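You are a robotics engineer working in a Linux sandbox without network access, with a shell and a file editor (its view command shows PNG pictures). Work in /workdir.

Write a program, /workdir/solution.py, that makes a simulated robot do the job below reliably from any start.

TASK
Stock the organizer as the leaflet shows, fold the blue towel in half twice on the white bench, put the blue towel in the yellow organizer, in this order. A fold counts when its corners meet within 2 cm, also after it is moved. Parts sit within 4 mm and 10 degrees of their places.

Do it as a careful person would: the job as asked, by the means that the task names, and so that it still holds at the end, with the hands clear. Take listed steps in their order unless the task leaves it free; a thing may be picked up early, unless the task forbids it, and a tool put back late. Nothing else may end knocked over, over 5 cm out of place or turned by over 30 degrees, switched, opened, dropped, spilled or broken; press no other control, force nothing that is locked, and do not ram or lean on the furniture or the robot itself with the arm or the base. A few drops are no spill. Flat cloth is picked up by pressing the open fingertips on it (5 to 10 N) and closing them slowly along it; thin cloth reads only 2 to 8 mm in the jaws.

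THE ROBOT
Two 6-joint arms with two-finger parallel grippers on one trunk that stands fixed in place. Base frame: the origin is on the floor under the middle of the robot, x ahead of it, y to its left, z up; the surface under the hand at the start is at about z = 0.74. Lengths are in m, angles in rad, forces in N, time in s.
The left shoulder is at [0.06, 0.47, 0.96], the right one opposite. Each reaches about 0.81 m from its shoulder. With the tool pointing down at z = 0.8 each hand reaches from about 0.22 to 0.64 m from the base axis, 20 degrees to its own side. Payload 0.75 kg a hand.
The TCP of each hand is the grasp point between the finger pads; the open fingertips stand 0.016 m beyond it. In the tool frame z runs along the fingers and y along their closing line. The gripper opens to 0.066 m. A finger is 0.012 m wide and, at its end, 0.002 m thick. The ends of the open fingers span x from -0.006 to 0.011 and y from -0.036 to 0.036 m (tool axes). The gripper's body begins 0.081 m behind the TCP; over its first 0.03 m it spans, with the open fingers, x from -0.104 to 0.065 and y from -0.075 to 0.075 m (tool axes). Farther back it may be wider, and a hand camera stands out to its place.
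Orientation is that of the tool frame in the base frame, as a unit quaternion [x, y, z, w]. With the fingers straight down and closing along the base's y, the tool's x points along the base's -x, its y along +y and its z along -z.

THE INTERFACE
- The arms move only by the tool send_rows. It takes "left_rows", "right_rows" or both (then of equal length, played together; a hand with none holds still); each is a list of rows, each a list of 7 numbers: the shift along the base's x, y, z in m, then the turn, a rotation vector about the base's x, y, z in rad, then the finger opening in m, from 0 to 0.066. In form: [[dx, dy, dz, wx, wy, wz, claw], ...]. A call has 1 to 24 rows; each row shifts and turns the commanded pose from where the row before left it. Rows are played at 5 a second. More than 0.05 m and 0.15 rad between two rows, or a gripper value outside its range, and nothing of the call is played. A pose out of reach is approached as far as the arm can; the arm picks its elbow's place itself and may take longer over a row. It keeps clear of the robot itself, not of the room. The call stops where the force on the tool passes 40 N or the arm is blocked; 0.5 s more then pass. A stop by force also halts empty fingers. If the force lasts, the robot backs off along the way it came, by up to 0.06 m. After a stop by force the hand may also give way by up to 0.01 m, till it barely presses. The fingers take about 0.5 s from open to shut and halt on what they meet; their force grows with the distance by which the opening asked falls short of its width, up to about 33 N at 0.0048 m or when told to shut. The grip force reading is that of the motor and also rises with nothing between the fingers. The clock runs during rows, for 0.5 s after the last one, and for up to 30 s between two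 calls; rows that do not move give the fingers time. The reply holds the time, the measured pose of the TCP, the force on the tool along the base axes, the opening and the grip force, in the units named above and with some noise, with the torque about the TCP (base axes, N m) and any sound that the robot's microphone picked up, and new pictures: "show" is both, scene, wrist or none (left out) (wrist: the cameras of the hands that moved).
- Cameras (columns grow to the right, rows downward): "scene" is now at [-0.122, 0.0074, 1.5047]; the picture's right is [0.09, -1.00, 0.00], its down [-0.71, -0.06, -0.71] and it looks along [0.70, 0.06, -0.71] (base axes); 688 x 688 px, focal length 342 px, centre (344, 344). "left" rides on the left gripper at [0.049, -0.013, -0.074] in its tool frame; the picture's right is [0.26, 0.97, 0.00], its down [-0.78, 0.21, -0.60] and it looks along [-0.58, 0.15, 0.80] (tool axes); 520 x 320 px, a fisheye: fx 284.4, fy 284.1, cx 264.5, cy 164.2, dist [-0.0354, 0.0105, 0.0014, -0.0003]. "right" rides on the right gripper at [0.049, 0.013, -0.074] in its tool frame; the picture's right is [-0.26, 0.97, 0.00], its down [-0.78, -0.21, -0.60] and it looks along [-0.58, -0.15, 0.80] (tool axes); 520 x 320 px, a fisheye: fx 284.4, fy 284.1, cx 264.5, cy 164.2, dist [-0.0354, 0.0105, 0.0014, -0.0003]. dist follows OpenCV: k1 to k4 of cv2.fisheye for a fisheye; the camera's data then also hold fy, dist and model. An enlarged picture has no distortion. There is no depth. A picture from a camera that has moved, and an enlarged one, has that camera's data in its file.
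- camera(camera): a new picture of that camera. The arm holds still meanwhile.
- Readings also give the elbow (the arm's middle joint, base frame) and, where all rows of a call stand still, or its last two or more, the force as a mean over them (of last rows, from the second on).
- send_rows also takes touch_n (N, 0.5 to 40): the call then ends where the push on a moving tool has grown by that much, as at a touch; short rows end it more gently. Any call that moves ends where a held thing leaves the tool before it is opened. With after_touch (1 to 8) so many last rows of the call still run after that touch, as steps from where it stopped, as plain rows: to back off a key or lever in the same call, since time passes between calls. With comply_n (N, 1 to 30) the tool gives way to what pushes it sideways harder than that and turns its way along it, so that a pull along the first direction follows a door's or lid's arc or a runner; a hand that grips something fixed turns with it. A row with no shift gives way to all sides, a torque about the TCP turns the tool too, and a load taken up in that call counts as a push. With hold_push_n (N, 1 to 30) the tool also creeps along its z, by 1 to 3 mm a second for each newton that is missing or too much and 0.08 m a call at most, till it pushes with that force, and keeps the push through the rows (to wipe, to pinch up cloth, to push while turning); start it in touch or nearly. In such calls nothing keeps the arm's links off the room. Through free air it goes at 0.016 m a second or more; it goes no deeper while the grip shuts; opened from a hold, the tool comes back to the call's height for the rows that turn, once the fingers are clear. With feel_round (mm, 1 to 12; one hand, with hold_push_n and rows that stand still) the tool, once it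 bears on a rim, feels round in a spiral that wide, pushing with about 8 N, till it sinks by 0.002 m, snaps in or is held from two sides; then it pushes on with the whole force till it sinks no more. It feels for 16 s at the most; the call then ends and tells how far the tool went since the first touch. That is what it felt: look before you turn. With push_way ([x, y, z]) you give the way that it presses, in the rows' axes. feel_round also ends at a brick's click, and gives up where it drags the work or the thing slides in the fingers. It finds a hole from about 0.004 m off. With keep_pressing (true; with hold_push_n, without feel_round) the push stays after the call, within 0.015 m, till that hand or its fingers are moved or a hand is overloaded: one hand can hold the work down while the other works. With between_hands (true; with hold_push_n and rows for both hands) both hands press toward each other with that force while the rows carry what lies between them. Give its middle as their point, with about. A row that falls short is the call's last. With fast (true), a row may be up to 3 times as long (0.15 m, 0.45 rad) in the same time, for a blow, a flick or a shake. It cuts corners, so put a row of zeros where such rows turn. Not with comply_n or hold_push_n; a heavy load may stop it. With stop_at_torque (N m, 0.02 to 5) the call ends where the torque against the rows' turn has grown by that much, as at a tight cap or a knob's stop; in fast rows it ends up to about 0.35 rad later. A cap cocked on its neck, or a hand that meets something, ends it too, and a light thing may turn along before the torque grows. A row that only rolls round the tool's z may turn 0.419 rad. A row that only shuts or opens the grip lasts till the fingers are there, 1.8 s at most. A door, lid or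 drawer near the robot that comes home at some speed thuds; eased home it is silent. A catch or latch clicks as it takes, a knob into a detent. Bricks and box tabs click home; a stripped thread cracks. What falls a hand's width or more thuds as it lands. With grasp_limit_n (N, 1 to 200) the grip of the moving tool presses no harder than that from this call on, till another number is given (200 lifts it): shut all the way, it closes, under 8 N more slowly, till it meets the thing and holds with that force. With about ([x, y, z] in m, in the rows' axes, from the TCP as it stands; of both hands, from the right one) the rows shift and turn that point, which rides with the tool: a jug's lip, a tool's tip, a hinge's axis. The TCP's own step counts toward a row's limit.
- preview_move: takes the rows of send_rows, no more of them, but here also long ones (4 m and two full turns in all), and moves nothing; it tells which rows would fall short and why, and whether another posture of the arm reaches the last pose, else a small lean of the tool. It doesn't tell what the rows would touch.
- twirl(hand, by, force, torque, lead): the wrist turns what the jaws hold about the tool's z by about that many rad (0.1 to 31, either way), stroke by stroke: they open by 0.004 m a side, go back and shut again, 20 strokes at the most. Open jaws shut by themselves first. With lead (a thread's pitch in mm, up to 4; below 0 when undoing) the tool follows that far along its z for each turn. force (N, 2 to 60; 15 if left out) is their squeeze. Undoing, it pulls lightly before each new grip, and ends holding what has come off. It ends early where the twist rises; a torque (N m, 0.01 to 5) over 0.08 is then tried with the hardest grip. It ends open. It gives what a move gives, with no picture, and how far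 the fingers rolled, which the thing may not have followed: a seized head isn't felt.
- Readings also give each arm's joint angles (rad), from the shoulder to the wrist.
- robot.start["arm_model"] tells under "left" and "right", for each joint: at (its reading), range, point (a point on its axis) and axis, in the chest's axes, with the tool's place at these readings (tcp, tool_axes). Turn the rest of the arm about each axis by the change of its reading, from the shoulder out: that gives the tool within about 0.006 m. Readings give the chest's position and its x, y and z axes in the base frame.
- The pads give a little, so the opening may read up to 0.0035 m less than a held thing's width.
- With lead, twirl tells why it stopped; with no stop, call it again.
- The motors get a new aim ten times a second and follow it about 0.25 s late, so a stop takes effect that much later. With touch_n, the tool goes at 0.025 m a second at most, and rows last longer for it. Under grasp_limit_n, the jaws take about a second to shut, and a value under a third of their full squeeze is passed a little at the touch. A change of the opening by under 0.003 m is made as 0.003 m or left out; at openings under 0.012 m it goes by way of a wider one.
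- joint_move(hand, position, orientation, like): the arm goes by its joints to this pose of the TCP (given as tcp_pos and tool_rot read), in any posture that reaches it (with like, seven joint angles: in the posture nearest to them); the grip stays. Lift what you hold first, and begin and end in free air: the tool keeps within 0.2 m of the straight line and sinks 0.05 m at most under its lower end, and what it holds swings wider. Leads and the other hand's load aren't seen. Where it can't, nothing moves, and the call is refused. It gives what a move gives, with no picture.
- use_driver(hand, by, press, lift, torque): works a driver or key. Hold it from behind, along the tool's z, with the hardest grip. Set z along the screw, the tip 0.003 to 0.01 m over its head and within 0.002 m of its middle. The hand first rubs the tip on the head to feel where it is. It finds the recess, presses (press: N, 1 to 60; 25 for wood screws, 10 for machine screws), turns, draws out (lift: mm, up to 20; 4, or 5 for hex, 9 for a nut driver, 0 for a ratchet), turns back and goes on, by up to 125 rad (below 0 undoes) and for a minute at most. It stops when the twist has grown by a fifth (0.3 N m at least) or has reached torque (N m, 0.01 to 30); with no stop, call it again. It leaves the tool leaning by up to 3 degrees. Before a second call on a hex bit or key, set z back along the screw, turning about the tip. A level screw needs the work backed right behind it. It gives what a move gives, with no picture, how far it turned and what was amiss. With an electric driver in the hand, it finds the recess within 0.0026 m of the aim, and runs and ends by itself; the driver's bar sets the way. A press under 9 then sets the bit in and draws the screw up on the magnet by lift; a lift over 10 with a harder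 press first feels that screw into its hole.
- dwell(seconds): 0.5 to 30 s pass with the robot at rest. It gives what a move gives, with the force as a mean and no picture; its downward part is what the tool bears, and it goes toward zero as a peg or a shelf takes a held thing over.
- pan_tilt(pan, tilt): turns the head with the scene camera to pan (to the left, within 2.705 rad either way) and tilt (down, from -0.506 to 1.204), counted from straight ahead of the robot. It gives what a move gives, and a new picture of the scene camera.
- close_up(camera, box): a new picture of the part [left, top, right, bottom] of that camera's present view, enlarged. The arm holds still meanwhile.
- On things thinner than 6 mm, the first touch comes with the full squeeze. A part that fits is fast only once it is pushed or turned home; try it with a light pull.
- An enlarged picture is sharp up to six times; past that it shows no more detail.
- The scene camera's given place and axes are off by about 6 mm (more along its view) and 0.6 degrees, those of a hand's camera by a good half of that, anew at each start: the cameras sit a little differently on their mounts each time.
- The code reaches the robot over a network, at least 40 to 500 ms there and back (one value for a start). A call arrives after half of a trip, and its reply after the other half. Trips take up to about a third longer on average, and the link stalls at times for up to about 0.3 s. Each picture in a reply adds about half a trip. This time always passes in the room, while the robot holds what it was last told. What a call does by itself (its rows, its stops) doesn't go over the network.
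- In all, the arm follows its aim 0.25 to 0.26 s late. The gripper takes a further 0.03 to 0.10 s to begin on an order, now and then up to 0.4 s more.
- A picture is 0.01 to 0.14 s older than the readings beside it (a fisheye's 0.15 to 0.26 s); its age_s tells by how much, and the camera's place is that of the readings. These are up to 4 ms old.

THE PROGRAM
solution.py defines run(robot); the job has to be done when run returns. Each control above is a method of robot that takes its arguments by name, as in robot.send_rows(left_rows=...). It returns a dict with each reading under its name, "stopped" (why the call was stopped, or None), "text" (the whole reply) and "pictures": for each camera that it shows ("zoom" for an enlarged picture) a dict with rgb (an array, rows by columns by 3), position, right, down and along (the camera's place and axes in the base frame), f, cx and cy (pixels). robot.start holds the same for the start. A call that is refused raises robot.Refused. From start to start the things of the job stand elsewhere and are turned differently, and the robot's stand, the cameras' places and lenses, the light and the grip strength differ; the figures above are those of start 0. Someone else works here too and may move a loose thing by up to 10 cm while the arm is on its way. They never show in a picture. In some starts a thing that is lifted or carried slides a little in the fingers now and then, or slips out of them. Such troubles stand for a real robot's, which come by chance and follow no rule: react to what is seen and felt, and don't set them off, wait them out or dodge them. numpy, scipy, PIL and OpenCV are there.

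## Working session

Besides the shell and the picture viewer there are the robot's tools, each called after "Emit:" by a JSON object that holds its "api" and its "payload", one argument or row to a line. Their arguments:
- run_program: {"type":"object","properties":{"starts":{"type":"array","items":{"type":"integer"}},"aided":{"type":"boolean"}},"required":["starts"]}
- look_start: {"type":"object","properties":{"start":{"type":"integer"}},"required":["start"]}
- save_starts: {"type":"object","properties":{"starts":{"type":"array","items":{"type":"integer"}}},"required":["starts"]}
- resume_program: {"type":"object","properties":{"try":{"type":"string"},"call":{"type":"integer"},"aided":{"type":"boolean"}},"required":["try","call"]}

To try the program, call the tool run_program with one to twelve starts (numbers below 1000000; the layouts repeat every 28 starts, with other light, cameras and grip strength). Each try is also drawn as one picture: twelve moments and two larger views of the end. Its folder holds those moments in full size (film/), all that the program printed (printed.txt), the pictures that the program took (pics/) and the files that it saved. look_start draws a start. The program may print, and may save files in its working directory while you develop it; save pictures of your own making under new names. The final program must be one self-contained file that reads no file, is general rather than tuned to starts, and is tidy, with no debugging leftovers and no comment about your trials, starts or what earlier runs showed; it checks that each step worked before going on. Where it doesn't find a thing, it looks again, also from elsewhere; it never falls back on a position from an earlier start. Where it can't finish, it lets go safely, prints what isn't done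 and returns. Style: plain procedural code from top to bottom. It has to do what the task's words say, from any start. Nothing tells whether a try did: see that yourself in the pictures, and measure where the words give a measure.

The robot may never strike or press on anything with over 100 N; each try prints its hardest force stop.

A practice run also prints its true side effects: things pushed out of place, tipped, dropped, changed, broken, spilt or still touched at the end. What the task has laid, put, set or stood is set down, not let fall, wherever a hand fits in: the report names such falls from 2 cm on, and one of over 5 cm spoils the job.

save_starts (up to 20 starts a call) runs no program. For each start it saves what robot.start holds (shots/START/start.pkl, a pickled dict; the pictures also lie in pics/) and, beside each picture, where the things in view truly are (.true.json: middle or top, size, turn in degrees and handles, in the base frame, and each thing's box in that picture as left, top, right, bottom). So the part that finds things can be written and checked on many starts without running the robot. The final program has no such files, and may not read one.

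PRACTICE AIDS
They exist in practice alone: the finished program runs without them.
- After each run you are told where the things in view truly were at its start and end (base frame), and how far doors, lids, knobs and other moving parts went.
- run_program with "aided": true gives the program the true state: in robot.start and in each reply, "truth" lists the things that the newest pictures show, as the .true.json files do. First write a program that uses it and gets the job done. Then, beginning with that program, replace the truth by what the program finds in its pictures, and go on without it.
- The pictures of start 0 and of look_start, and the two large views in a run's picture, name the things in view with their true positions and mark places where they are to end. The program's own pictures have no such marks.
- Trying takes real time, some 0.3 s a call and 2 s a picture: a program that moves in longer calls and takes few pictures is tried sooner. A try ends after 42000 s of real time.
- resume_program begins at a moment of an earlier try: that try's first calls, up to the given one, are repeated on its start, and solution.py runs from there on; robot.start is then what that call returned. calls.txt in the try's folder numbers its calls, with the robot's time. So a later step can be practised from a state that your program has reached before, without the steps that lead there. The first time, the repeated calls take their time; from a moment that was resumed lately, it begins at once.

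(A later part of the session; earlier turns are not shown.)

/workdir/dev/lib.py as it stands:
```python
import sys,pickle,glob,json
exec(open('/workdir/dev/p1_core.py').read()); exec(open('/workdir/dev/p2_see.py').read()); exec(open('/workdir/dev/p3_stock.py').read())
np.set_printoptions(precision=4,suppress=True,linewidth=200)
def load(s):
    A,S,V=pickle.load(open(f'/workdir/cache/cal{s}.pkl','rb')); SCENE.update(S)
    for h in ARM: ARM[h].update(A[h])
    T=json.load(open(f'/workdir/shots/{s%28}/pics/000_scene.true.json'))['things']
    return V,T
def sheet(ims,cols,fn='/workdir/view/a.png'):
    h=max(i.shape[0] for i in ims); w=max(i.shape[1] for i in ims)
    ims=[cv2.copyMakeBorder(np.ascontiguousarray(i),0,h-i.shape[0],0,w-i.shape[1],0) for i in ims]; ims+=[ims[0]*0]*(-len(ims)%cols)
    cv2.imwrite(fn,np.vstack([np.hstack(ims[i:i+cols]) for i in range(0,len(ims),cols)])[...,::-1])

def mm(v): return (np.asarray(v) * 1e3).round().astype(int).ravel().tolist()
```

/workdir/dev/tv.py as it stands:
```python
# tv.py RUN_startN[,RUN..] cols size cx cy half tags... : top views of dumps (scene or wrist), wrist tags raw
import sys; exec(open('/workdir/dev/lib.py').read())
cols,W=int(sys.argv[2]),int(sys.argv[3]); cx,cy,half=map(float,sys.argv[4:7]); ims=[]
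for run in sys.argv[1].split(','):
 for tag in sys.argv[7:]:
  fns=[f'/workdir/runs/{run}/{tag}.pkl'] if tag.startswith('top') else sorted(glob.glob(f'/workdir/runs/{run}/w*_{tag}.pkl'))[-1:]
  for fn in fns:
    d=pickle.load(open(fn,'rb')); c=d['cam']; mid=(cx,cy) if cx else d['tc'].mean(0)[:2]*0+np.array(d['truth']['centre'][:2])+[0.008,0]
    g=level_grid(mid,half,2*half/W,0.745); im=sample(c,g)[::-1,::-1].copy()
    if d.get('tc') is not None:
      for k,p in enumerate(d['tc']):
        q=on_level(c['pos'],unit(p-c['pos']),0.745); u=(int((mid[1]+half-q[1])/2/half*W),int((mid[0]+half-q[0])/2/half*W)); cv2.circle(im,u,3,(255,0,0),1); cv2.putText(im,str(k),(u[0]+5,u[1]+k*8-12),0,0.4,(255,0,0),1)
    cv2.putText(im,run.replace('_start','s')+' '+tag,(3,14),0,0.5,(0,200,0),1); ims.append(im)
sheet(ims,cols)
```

```bash
cd /workdir; cat dev/queue.json; ls runs | tail -3; wc -l dev/p*.py solution.py; cat dev/b.sh; grep -c t25 solution.py
```

```text
["b:T=2", "c:T=1", "d:T=2"]
045_start0
046_start0
047_start0
   482 dev/p1_core.py
   372 dev/p2_see.py
   497 dev/p3_stock.py
   132 dev/p4_slide.py
   574 dev/p5_towel.py
   316 dev/p6_fold.py
     8 dev/pm.py
  2544 solution.py
  4925 total
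#!/bin/bash
# b.sh expfile... : build solution.py from the parts + dev helpers + experiment
cd /workdir; cat dev/p[0-8]_*.py dev/x_*.py > solution.py; for f in "$@"; do cat dev/$f >> solution.py; done
0
```

```bash
cd /workdir; cat dev/p6_fold.py; cat dev/e25.py
```

```text
# ---------------------------------------------------------------- folding the towel

def full_edge(pair):
    """Which of the towel's sides lies flat between these corners, or None."""
    side = int(edge_length(pair) > 0.306)
    square = all(abs(corner['angle'] - np.pi / 2) < 0.4 for corner in pair.values())
    return side if square and -0.024 < edge_length(pair) - SIDES[side] < 0.012 else None


def gathering(hand, corner):
    """The grip that gathers a ridge across a flat corner, its inner finger standing still. It leaves the corner flat. Or None."""
    options, opening = [], 0.052
    for skew in (0, 0.2, -0.2, 0.4, -0.4):
        way = heading(bearing(corner['inward']) + skew)
        yaw = bearing(way) + SIDE[hand] * np.pi / 2
        pose = level_tips(hand, at(corner['point'] + 0.014 * corner['inward'] + opening / 2 * way, CLOTH), yaw, most=0.6)
        if pose is not None:
            options.append((effort(hand, pose) + 2 * abs(skew), {'pose': pose, 'yaw': yaw, 'opening': opening, 'drift': opening / 2 * way}))
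    return min(options, key=lambda option: option[0], default=(0, None))[1]


def straddling(hand, corner, lean, inset=0.025):
    """The grip with a finger on either side of a corner, which takes all of its layers. Or None."""
    yaw = bearing(corner['inward'])
    pose = level_tips(hand, at(corner['point'] + inset * corner['inward'], CLOTH), yaw, lean, 0.95)
    return pose and {'pose': pose, 'yaw': yaw, 'lean': lean, 'opening': OPEN, 'drift': np.zeros(2)}


def pair_grips(pair, layers):
    """Both hands' grips for two flat corners, or None."""
    leans = {'left': 0.2, 'right': 0.62}         # which keep the hands apart on the narrow towel
    grips = {hand: gathering(hand, corner) if layers == 1 else straddling(hand, corner, leans[hand]) for hand, corner in pair.items()}
    return grips if all(grips[hand] and room_at(pair[hand]['point']) > -0.002 for hand in ARM) else None


def take_flat(robot, corners, grips, push, step):
    """Looks at flat corners from close by and takes them. Tells whether it did, and notes in each grip where its corner was."""
    for hand, camera in hover(robot, grips).items():
        seen = corner_in(camera, corners[hand])
        dump(camera, 'over_' + hand[0]); log('   over', hand, seen is not None and (mm(seen - corners[hand]['point']), nearest_true(at(seen, CLOTH))))
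        if seen is None or norm(seen - corners[hand]['point']) > 0.02:
            return False
        position, axes = grips[hand]['pose']
        grips[hand].update(pose=(position + at(seen - corners[hand]['point'], 0), axes), corner=seen)
    return close_on_cloth(robot, grips, push, step)


def places_on(lying, grips, width):
    """Where the fingertips go to lay the held corners on the lying ones."""
    places = {hand: lying[hand]['point'] + (grips[hand]['held'] - [0, 0.007]) @ np.array(frame_of(lying)) for hand in ARM}
    middle, way = (places['left'] + places['right']) / 2, unit(places['left'] - places['right'])
    return {hand: middle + SIDE[hand] * width / 2 * way for hand in ARM}


def fold_first(robot, pair, length):
    """Hangs the towel from these corners, lays half of it down and brings them onto the two that lie. Tells whether it did."""
    grips, level = pair_grips(pair, 1), CLOTH + 0.004
    if not take_flat(robot, pair, grips, 12, 0.007):
        return False
    for hand, grip in grips.items():
        grip['held'] = np.array(frame_of(pair)) @ (tips(hand)[:2] - grip['corner'])
    log('   held', *[mm(grip['held']) for grip in grips.values()]); peek(robot, 'held', list(ARM))
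    width, hanging = norm((tips('left') - tips('right'))[:2]) - 0.001, length - np.mean([grip['held'][1] for grip in grips.values()])
    lying = hang_and_lay(robot, width, hanging, fold_corner()[1] + edge_length(pair) / 2 + 0.01)
    if lying is None or abs(edge_length(lying) - edge_length(pair)) > 0.03:
        lay_rest(robot, lying)
        return False
    places, ahead = places_on(lying, grips, width), frame_of(lying)[1]
    yaws = {hand: ARM[hand]['yaw'] + bearing(ahead) for hand in ARM}
    if not lead_cloth(robot, {hand: [[*(places[hand] + more * ahead), level + z, yaws[hand]]
                                     for more, z in ((0.06, 0.07), (0.012, 0.034), (-0.003, 0.016))] for hand in ARM}):
        lay_rest(robot, lying)
        return False
    for hand in ARM:
        camera = hand_view(robot, hand)
        seen = corner_in(camera, lying[hand])
        dump(camera, 'again_' + hand[0]); log('   again', hand, seen is not None and (mm(seen - lying[hand]['point']), nearest_true(at(seen, CLOTH))))
        lying[hand]['point'] = lying[hand]['point'] if seen is None else seen
    places = places_on(lying, grips, width)
    for z in (0.006, 0):
        lead_cloth(robot, {hand: [[*places[hand], level + z, yaws[hand]]] for hand in ARM}, 0.012)
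    log('   placed', *[mm(tips(h) - at(places[h], level)) for h in places], nearest_true(tips('left'))); peek(robot, 'low1', list(ARM))
    rub(robot, {hand: (grip['opening'] + 0.004, -1.08 * rot_z(yaws[hand] - grip['yaw'])[:2, :2] @ grip['drift'])
                for hand, grip in grips.items()}, 7)
    leave_cloth(robot, list(ARM))
    TOWEL['middle'] = (lying['left']['point'] + lying['right']['point']) / 2 + length / 4 * ahead
    return True


def far_end(camera, guess, width):
    """The far left corner (x, y, heading) of the half that lies, from its far edge and the sides next to it. Or None."""
    blue = is_blue(camera['rgb'])
    bare = ~blue & (cv2.GaussianBlur(camera['rgb'], (0, 0), 1).mean(2) > 0.45 * WHITE['scene'].mean())
    shades = cv2.GaussianBlur(np.dstack([blue, bare]).astype(np.float32), (0, 0), 2)
    marks = np.array([(0, -y, 1, 0, 1) for y in np.arange(0.004, width - 0.02, 0.004)]
                     + [(-x, y, 0, side, weight * (1.5 - x / 0.06)) for x in np.arange(0.004, 0.08, 0.004)
                        for y, side, weight in ((0, 1, 1), (-width, -1, 0.4))])

    def score(poses):
        inside, outside = (sample(camera, on_organizer(marks[:, :2] + way * marks[:, 2:4], CLOTH + 0.002, poses), shades)
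                           for way in (-0.0025, 0.0025))
        return (inside[..., 0] * outside[..., 1]) @ marks[:, 4]

    steps = np.meshgrid(np.arange(-0.06, 0.061, 0.004), np.arange(-0.04, 0.041, 0.004), np.arange(-0.45, 0.46, 0.05))
    poses = guess + np.stack(steps, -1).reshape(-1, 3)
    pose, best = climb(score, poses[np.argmax(score(poses))], [0.002, 0.002, 0.025])
    log('   far end', mm(pose), '%.1f' % best, nearest_true(at(pose, CLOTH)))
    return pose if best > 14 else None


def stroke(robot, corner):
    """Strokes over the folded towel toward its far edge, which lays a flap down that has stayed standing."""
    poses = [level_tips('left', on_organizer((x, -0.05), BENCH + z, corner), corner[2])
             for x, z in ((-0.085, 0.04), (-0.085, 0.022), (-0.03, 0.02), (0.01, 0.016), (0.02, 0.05))]
    if all(poses):
        hover(robot, {'left': {'pose': poses[0], 'opening': OPEN}}, None)
        move_through(robot, 'left', poses[1:], 0.015)


def fold_second(robot, pair, length, breadth):
    """Takes both layers by the near corners and turns them over onto the far ones, like a page. Tells whether it did."""
    def lead(frame, stations, narrower=0, step=0.02):
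        """A station is the way ahead in the frame, the height and the share of the hands' turn."""
        width = norm(tips('left') - tips('right')) - narrower
        ends = {'left': PAR.get('L', (-0.6, 0.3, 1.0)), 'right': PAR.get('R', (0.6, 0.8, 0.9))}
        starts = {'left': (-0.785, 0.2, 0), 'right': (0.785, 0.62, 0)}
        return lead_cloth(robot, {hand: [[*on_organizer((x, -PAR.get('b', 0.026) - k * width), BENCH + z, frame),
                                          *((1 - share) * np.array(starts[hand]) + share * np.array(ends[hand]) + [frame[2], 0, 0])]
                                         for x, z, share in stations] for k, hand in enumerate(ARM)}, step)

    def look(guess):
        camera = scene_zoom(robot, on_organizer((-0.05, -0.07), CLOTH + 0.02, guess), 0.17); dump(camera, 'up_s')
        return far_end(camera, guess, breadth)

    grips = pair_grips(pair, 2)
    if not take_flat(robot, pair, grips, 7, 0.011):
        return False
    apart = [grip['pose'][0] + grip['pose'][1] @ ARM[hand]['tip'] for hand, grip in grips.items()]
    drawn_in = norm(apart[0] - apart[1]) - norm(tips('left') - tips('right')); log('   drawn in', mm(drawn_in), mm(tips('left') - tips('right')))
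    guess = np.array([max(TOP['edges'][0] + 0.17, 0.455), pair['left']['point'][1], -0.05])
    held = lead(guess, [(tips('left')[0] - guess[0] - 0.005, 0.045, 0.05), (-0.19, 0.09, 0.3)], drawn_in)
    corner = look(guess) if held else None
    held = held and lead(guess if corner is None else corner, [(-0.15, 0.095, 0.55), (-0.09, 0.073, 0.85)])
    corner = look(guess) if corner is None and held else corner
    if held and corner is not None:
        tell(robot, corner, 'over', [])
        for x, z in ((-0.05, 0.04), (-PAR.get('a', 0.028), PAR.get('z', 0.02))):
            lead(corner, [(x, z, 1)], 0, 0.013)
        tell(robot, corner, 'low', list(ARM))
    send(robot, {hand: [ARM[hand]['read']] * 3 for hand in ARM}, {hand: [0.014, 0.03] for hand in ARM})
    if corner is not None: tell(robot, corner, 'open', list(ARM))  #dev
    follow(robot, {hand: line(hand, tcp(hand), (tcp(hand)[0] + 0.03 * (UP - tcp(hand)[1][:, 2]), tcp(hand)[1]), 0.015) for hand in ARM})
    leave_cloth(robot, list(ARM))
    if not held or corner is None:
        return False
    tell(robot, corner, 'free', [])
    move(robot, 'right', *ASIDE['right'], 0.048)
    stroke(robot, corner)
    TOWEL['middle'] = on_organizer((-length / 4, -breadth / 2), 0, corner)[:2]
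    return True


def turn_to(robot, outline, front, goal, place, within=0.25):
    """Shoves the folded towel to a place, with the side that faces the heading front toward the heading goal.
    Returns its outline and that side's heading."""
    for _ in range(3):
        middle, _, _, angle = box_of(outline)
        front += wrap(4 * (angle - front)) / 4
        turn = wrap(goal - front)
        if abs(turn) < within and norm(place - middle) < 0.03:
            break
        if not any(shove(robot, middle, middle + share * (place - middle), turn) for share in (1, 0.7, 0.4, 0)):
            shove(robot, middle, place, 0)
            turn = 0
        outline, front = look_at_towel(robot), front + turn
        log('  TURNED', true_gaps(), box_of(outline))
    return outline, front + wrap(4 * (box_of(outline)[3] - front)) / 4


def fold_again(robot, outline, length):
    """Turns the folded towel so that its open side faces left, and folds it from its near end. Tells whether it did."""
    place = fold_corner() + [length / 2 + 0.02, 0.11]
    outline, _ = turn_to(robot, outline, 0, -np.pi / 2, place)
    for _ in range(2):
        pair = near_corners(outline)
        snap('turned')
        if pair_grips(pair, 2) is not None and fold_second(robot, pair, length, box_of(outline)[2] - 0.003):
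            return True
        outline = look_at_towel(robot)
        if not is_folded(outline, 1):
            break
    return False


def is_folded(outline, times):
    """Whether the outline is that of the towel folded so many times."""
    _, long, short, _ = box_of(outline)
    sizes = [SIDES / [1, 2], SIDES[::-1] / [1, 2]] if times == 1 else [SIDES[::-1] / 2]
    over = [np.array([long, short]) - size for size in sizes]
    return area_of(outline) > 0.86 * long * short and any((-0.015 < more).all() and (more < 0.02 + 0.006 * times).all() for more in over)


def open_towel(robot, outline, state):
    """Does one thing toward laying the towel flat: spreads it from two corners, drags it by one or shakes it out."""
    score, pair = best_pair(outline)
    drag = plan_drag(outline, state['drags']) if score < 0.3 * 0.75 ** len(state['drags']) else None
    state['tries'] += 1
    if (state['tries'] > 4 and score < 0.5) or state['tries'] > 7 or (drag is None and score < 0.1):
        snap('shake %.2f' % score)
        shake_out(robot, outline)
        state.update(drags=[], tries=0)
    elif drag is not None:
        snap('drag %.2f' % score, [(drag['corner']['point'], drag['end'])])
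        if not drag_towel(robot, drag):
            return
        state['drags'] = [(rot_z(drag['turn'])[:2, :2] @ way, 0.6 * weight) for way, weight in state['drags'] + [(-unit(drag['body']), 1.6)]]
    else:
        snap('pair %.2f' % score, [(pair['right']['point'], pair['left']['point'])])
        if not spread_towel(robot, pair):
            return
        state.update(drags=[], spread=True)
    TOWEL['missed'].clear()


def fold_towel(robot):
    """Opens the heap and folds the towel twice. Tells whether the folds came out right."""
    state = {'drags': [], 'tries': 0}
    for _ in range(40):
        outline = look_at_towel(robot)
        pair, spread = near_corners(outline), state.pop('spread', False)
        log('LOOK', 'area %.2f' % (area_of(outline) / SIDES.prod()), mm(edge_length(pair)), ['%.0f' % np.degrees(c['angle']) for c in pair.values()], [mm(c['straight']) for c in pair.values()], mm(pair['right']['point']), pair_grips(pair, 1) is not None)
        if (full_edge(pair) is None or area_of(outline) < (0.45 if spread else 0.7) * SIDES.prod()
                or min(min(corner['straight']) for corner in pair.values()) < 0.04 or pair_grips(pair, 1) is None):
            open_towel(robot, outline, state)
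            continue
        snap('fold', [(pair['right']['point'], pair['left']['point'])])
        width, length = np.roll(SIDES, full_edge(pair))
        if not fold_first(robot, pair, length):
            state['spread'] = True
            continue
        outline = look_at_towel(robot)
        snap('F1'); log('FOLD1', true_gaps(), box_of(outline), is_folded(outline, 1))
        if is_folded(outline, 1) and fold_again(robot, outline, width):
            outline = look_at_towel(robot)
            snap('F2'); log('FOLD2', true_gaps(), box_of(outline), is_folded(outline, 2))
            return finish(robot, outline)  #dev
        state['tries'] = 0
    return False


# ---------------------------------------------------------------- putting the towel away

TRAY, HALF_TRAY = np.array([0.055, 0]), np.array([0.106, 0.123])


def tray_entry():
    """The heading over the tray's nearest free wall, and how far that wall is from the tray's middle."""
    walls = ((-np.pi / 2, HALF_TRAY[1]), (np.pi, HALF_TRAY[0]), (np.pi / 2, HALF_TRAY[1]))
    return min(((wrap(ORGANIZER['pose'][2] + way), half) for way, half in walls), key=lambda wall: abs(wall[0] + np.pi / 2))


def crease_grip(point, front):
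    """The grip on the middle of a crease that faces a heading: one finger on the towel, one on the bench. Or None."""
    yaw, opening = wrap(front + np.pi / 2), 0.05
    pose = level_tips('right', at(point - 0.013 * heading(front), CLOTH + 0.001), yaw)
    return pose and {'pose': rolled(pose, yaw, 0.14), 'yaw': yaw, 'opening': opening, 'drift': -opening / 2 * heading(front)}


def draw_into_tray(robot, outline, front):
    """Takes the folded towel by the crease that faces this heading and draws it over the wall into the tray."""
    middle, way, (entry, half), tray = box_of(outline)[0], heading(front), tray_entry(), on_organizer(TRAY, 0)[:2]
    depth = ((outline - middle) @ way)[np.abs(cross(way, outline - middle)) < 0.01].max()
    grips = {'right': crease_grip(middle + depth * way, front)}
    if grips['right'] is None:
        return False
    hover(robot, grips)
    if not close_on_cloth(robot, grips, 8):
        return False
    peek(robot, 'T1', ['right'])
    stations = ((-half - 0.027, 0.805), (-0.05, 0.8), (0.045, 0.78), (0.045, FLOOR + 0.008))
    lead_cloth(robot, {'right': [[*tips('right')[:2], 0.795, ARM['right']['yaw']]]
                       + [[*(tray + along * heading(entry)), z, entry + np.pi / 2] for along, z in stations]}, 0.02)
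    peek(robot, 'T3', ['right'])
    rub(robot, {'right': (0.036, 0.018 * heading(entry))}, 4)
    leave_cloth(robot, ['right'])
    TOWEL['middle'] = tray
    return True


def beyond_tray(outline):
    """How far the outline reaches over the tray's walls."""
    return (np.abs(in_organizer(outline) - TRAY) - HALF_TRAY).max()


def put_towel_in(robot):
    """Puts the folded towel, whose last crease faces away from the robot, in the tray. Tells whether it lies within the walls."""
    front, outline = 0, look_at_towel(robot)
    for _ in range(6):
        (entry, half), tray, middle = tray_entry(), on_organizer(TRAY, 0)[:2], box_of(outline)[0]
        if beyond_tray(outline) < 0.006:
            return True
        if beyond_tray(middle[None]) < -0.03:
            shove(robot, middle, tray, 0, FLOOR + 0.002)
        else:
            if organizer_gap(outline).min() > -0.02:
                place = tray - (half + 0.125) * heading(entry)
                while crease_grip(place + 0.11 * heading(entry) + [0.02, 0.02], entry) is None and place[0] > 0.4:
                    place = place - [0.01, 0]
                outline, front = turn_to(robot, outline, front, entry, place, 0.2)
                snap('staged')
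            draw_into_tray(robot, outline, front + wrap(4 * (box_of(outline)[3] - front)) / 4)
        outline = look_at_towel(robot)
        snap('T', mid=(0.52, -0.15)); log('PUT', true_gaps(), box_of(outline), mm(beyond_tray(outline)))
    return beyond_tray(outline) < 0.006

VAR = ['']; PAR = {}
def pop():
    Q = json.load(open('/workdir/dev/queue.json'))
    if 'mock' not in os.getcwd(): json.dump(Q[1:], open('/workdir/dev/queue.json', 'w'))
    return Q[int(os.environ.get('V', 0))]
def show(robot, tag):
    outline = look_at_towel(robot); snap(tag); log(tag, spread4(), true_gaps(), box_of(outline)); return outline
def pile_of(outline, front):
    way = heading(front + np.pi / 4)
    return {'point': outline[np.argmax(outline @ way)], 'inward': -way}
def draw_by_pile(robot, outline, front):
    (entry, half), tray, pile = tray_entry(), on_organizer(TRAY, 0)[:2], pile_of(outline, front)
    grips = {'right': straddling('right', pile, 0, PAR.get('inset', 0.03))}
    if grips['right'] is None or not take_flat(robot, {'right': pile}, grips, 7, 0.011):
        return False
    peek(robot, 'T1', ['right'])
    stations = ((-half - 0.03, 0.795), (-half + 0.03, 0.8), (0.03, 0.79), (0.075, 0.775), (0.085, FLOOR + 0.012))
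    lead_cloth(robot, {'right': [[*tips('right')[:2], 0.775, ARM['right']['yaw']]]
                       + [[*(tray + along * heading(entry)), z, wrap(entry + np.pi)] for along, z in stations]}, 0.02)
    peek(robot, 'T3', ['right'])
    let_go(robot, ['right'], 0.045)
    TOWEL['middle'] = tray
    return True
def finish(robot, outline):
    from_above(robot, outline, 'F2')
    if 'mock' not in os.getcwd() and int(spread4()[4:]) > 28: return
    (entry, half), tray = tray_entry(), on_organizer(TRAY, 0)[:2]
    if PAR.get('T', 2) == 2:
        place = tray - (half + 0.15) * heading(entry) - [0.03, 0]
        outline, front = turn_to(robot, outline, 0, entry - 0.4 - np.pi / 4, place, 0.3); snap('staged'); log('staged', spread4(), true_gaps())
        draw_by_pile(robot, outline, front)
    else:
        place = tray - (half + 0.125) * heading(entry)
        while crease_grip(place + 0.11 * heading(entry) + [0.02, 0.02], entry) is None and place[0] > 0.4: place = place - [0.01, 0]
        outline, front = turn_to(robot, outline, np.pi, entry, place, 0.2); snap('staged'); log('staged', spread4(), true_gaps())
        draw_into_tray(robot, outline, front)
    outline = look_at_towel(robot); snap('T', mid=(0.52, -0.15)); log('PUT', spread4(), true_gaps(), box_of(outline), mm(beyond_tray(outline)))
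    from_above(robot, outline, 'T', 'right')
    return True
def run(robot):
    v = VAR[0] = pop(); resumed(robot, '026_start0/top02.pkl' if 'all' in v else '026_start0/top03.pkl'); log('VARIANT', v); PAR.update(eval('dict(%s)' % v.split(':')[1]))
    for h in ARM: ARM[h]['camera'] = mounted(hand_view(robot, h), tcp(h))
    try:
        if 'all' in v: return fold_towel(robot)
        if fold_again(robot, look_at_towel(robot), 0.297): finish(robot, show(robot, 'F2'))
    except GiveUp as e: log('GIVEUP', e)
```

```bash
cd /workdir; dev/b.sh e25.py; python3 -c "import ast;ast.parse(open('solution.py').read())"
```

```text
(no output)
```

Emit:
{"api": "resume_program", "payload": {
  "try": "026_start0",
  "call": 90,
  "aided": true
}}

```text
start 0: the program ran to its end; ended at 275 s after 40 calls; force stops 0; side effects: none; picture: runs/048_start0/film.png
truly, at the start (base frame, m): yellow organizer middle [0.462, 0.026, 0.755], turned -81.0 degrees; brass pipe nipple middle [0.318, -0.196, 0.759], turned -177.0 degrees; brass pipe nipple middle [0.632, -0.241, 0.765], turned 127.0 degrees; brass pipe nipple middle [0.553, -0.187, 0.772], turned 106.0 degrees; brass pipe nipple middle [0.576, -0.286, 0.778], turned -31.0 degrees; brass pipe nipple middle [0.661, -0.173, 0.784], turned -54.0 degrees; brass pipe nipple middle [0.438, -0.279, 0.791], turned -87.0 degrees; black pipe nipple middle [0.552, -0.35, 0.759], turned -84.0 degrees; black pipe nipple middle [0.343, -0.355, 0.765], turned -179.0 degrees; black pipe nipple middle [0.451, -0.177, 0.772], turned -65.0 degrees; black pipe nipple middle [0.296, -0.277, 0.778], turned 66.0 degrees; black pipe nipple middle [0.35, -0.257, 0.784], turned 119.0 degrees; black pipe nipple middle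 [0.504, -0.215, 0.791], turned 176.0 degrees; blue towel middle [0.475, 0.37, 0.755], its own corners [[0.439, 0.372, 0.741], [0.402, 0.289, 0.764], [0.508, 0.244, 0.741], [0.585, 0.468, 0.741]], 36% lying open; white bench top [0.595, 0.215, 0.74], turned -90.0 degrees; yellow organizer top [0.516, 0.034, 0.744], turned -81.0 degrees
truly, at the end (base frame, m): yellow organizer middle [0.509, -0.238, 0.755], turned -81.0 degrees; brass pipe nipple middle [0.318, -0.196, 0.759], turned -177.0 degrees; brass pipe nipple middle [0.654, -0.355, 0.765], turned 128.0 degrees; brass pipe nipple middle [0.58, -0.367, 0.772], turned 111.0 degrees; brass pipe nipple middle [0.601, -0.364, 0.778], turned -8.0 degrees; brass pipe nipple middle [0.694, -0.348, 0.784], turned -63.0 degrees; brass pipe nipple middle [0.456, -0.387, 0.791], turned -92.0 degrees; black pipe nipple middle [0.557, -0.373, 0.759], turned -83.0 degrees; black pipe nipple middle [0.341, -0.359, 0.765], turned 176.0 degrees; black pipe nipple middle [0.485, -0.386, 0.772], turned -69.0 degrees; black pipe nipple middle [0.296, -0.277, 0.778], turned 66.0 degrees; black pipe nipple middle [0.374, -0.403, 0.784], turned 113.0 degrees; black pipe nipple middle [0.532, -0.378, 0.791], turned 171.0 degrees; blue towel middle [0.432, 0.084, 0.749], its own corners [[0.474, 0.163, 0.743], [0.526, 0.157, 0.747], [0.51, 0.143, 0.766], [0.473, 0.162, 0.741]], 26% lying open; white bench top [0.595, 0.215, 0.74], turned -90.0 degrees; yellow organizer top [0.564, -0.229, 0.744], turned -81.0 degrees
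```

```bash
cd /workdir; R=$(ls runs|tail -1); tail -n +9 runs/$R/log.txt|cut -c1-250; python3 dev/tv.py $R 4 380 0 0 0.16 up_s over_s low_s open_s free_s F2_above T1_s T_above
```

```text
231     closed ('left', 0.0025, 'c2[-11,5,17]') ('right', 0.0032, 'c2[-27,115,23]')
231    drawn in [10] [-15, 110, 6]
233    far end [487, 158, -97] 29.3 c0[-3,2,2]
237       over [-90,-26,72] [-90,-131,71] | [-6,2,4] [-94,-10,87] [-88,-18,91] [-7,1,1]
240       low [-26,-26,24] [-28,-131,22] | [-4,2,4] [-33,-6,34] [-27,-13,40] [-5,1,1]
252   SLOW 12.0 time: 252.2 | left_tcp_pos: [0.4592, 0.1476, 0.7722] | left_tool_rot: [0.361, 0.88, -0.264, -0.162] | left_wrist_force: [-11.2, 4.8, 3.2] | left_mean force: [-5.79, 2.58, 3.51] | left_moment: [-0.09, -0.17, 0.15] | left_grip_width: 0.
252       open [-26,-24,20] [-24,-132,19] | [-4,2,4] [-37,-10,24] [-37,-13,41] [-5,1,1]
257       free | [-4,2,4] [-15,-2,33] [-19,-7,42] [-5,1,1]
271 TOP 1 F2 0.26 [482, 161, 743, 534, 155, 747, 518, 141, 766, 481, 160, 741]
271 F2 MAX 53 1-0[52,-6,4] 2-0[36,-20,23] 2-1[-16,-14,19] 0-3[1,1,2] 1-3[53,-5,6] 2-3[37,-19,25] (array([0.4578, 0.0791]), 0.1713353991508484, 0.17065981030464172, np.float64(3.1132361132509567))
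```

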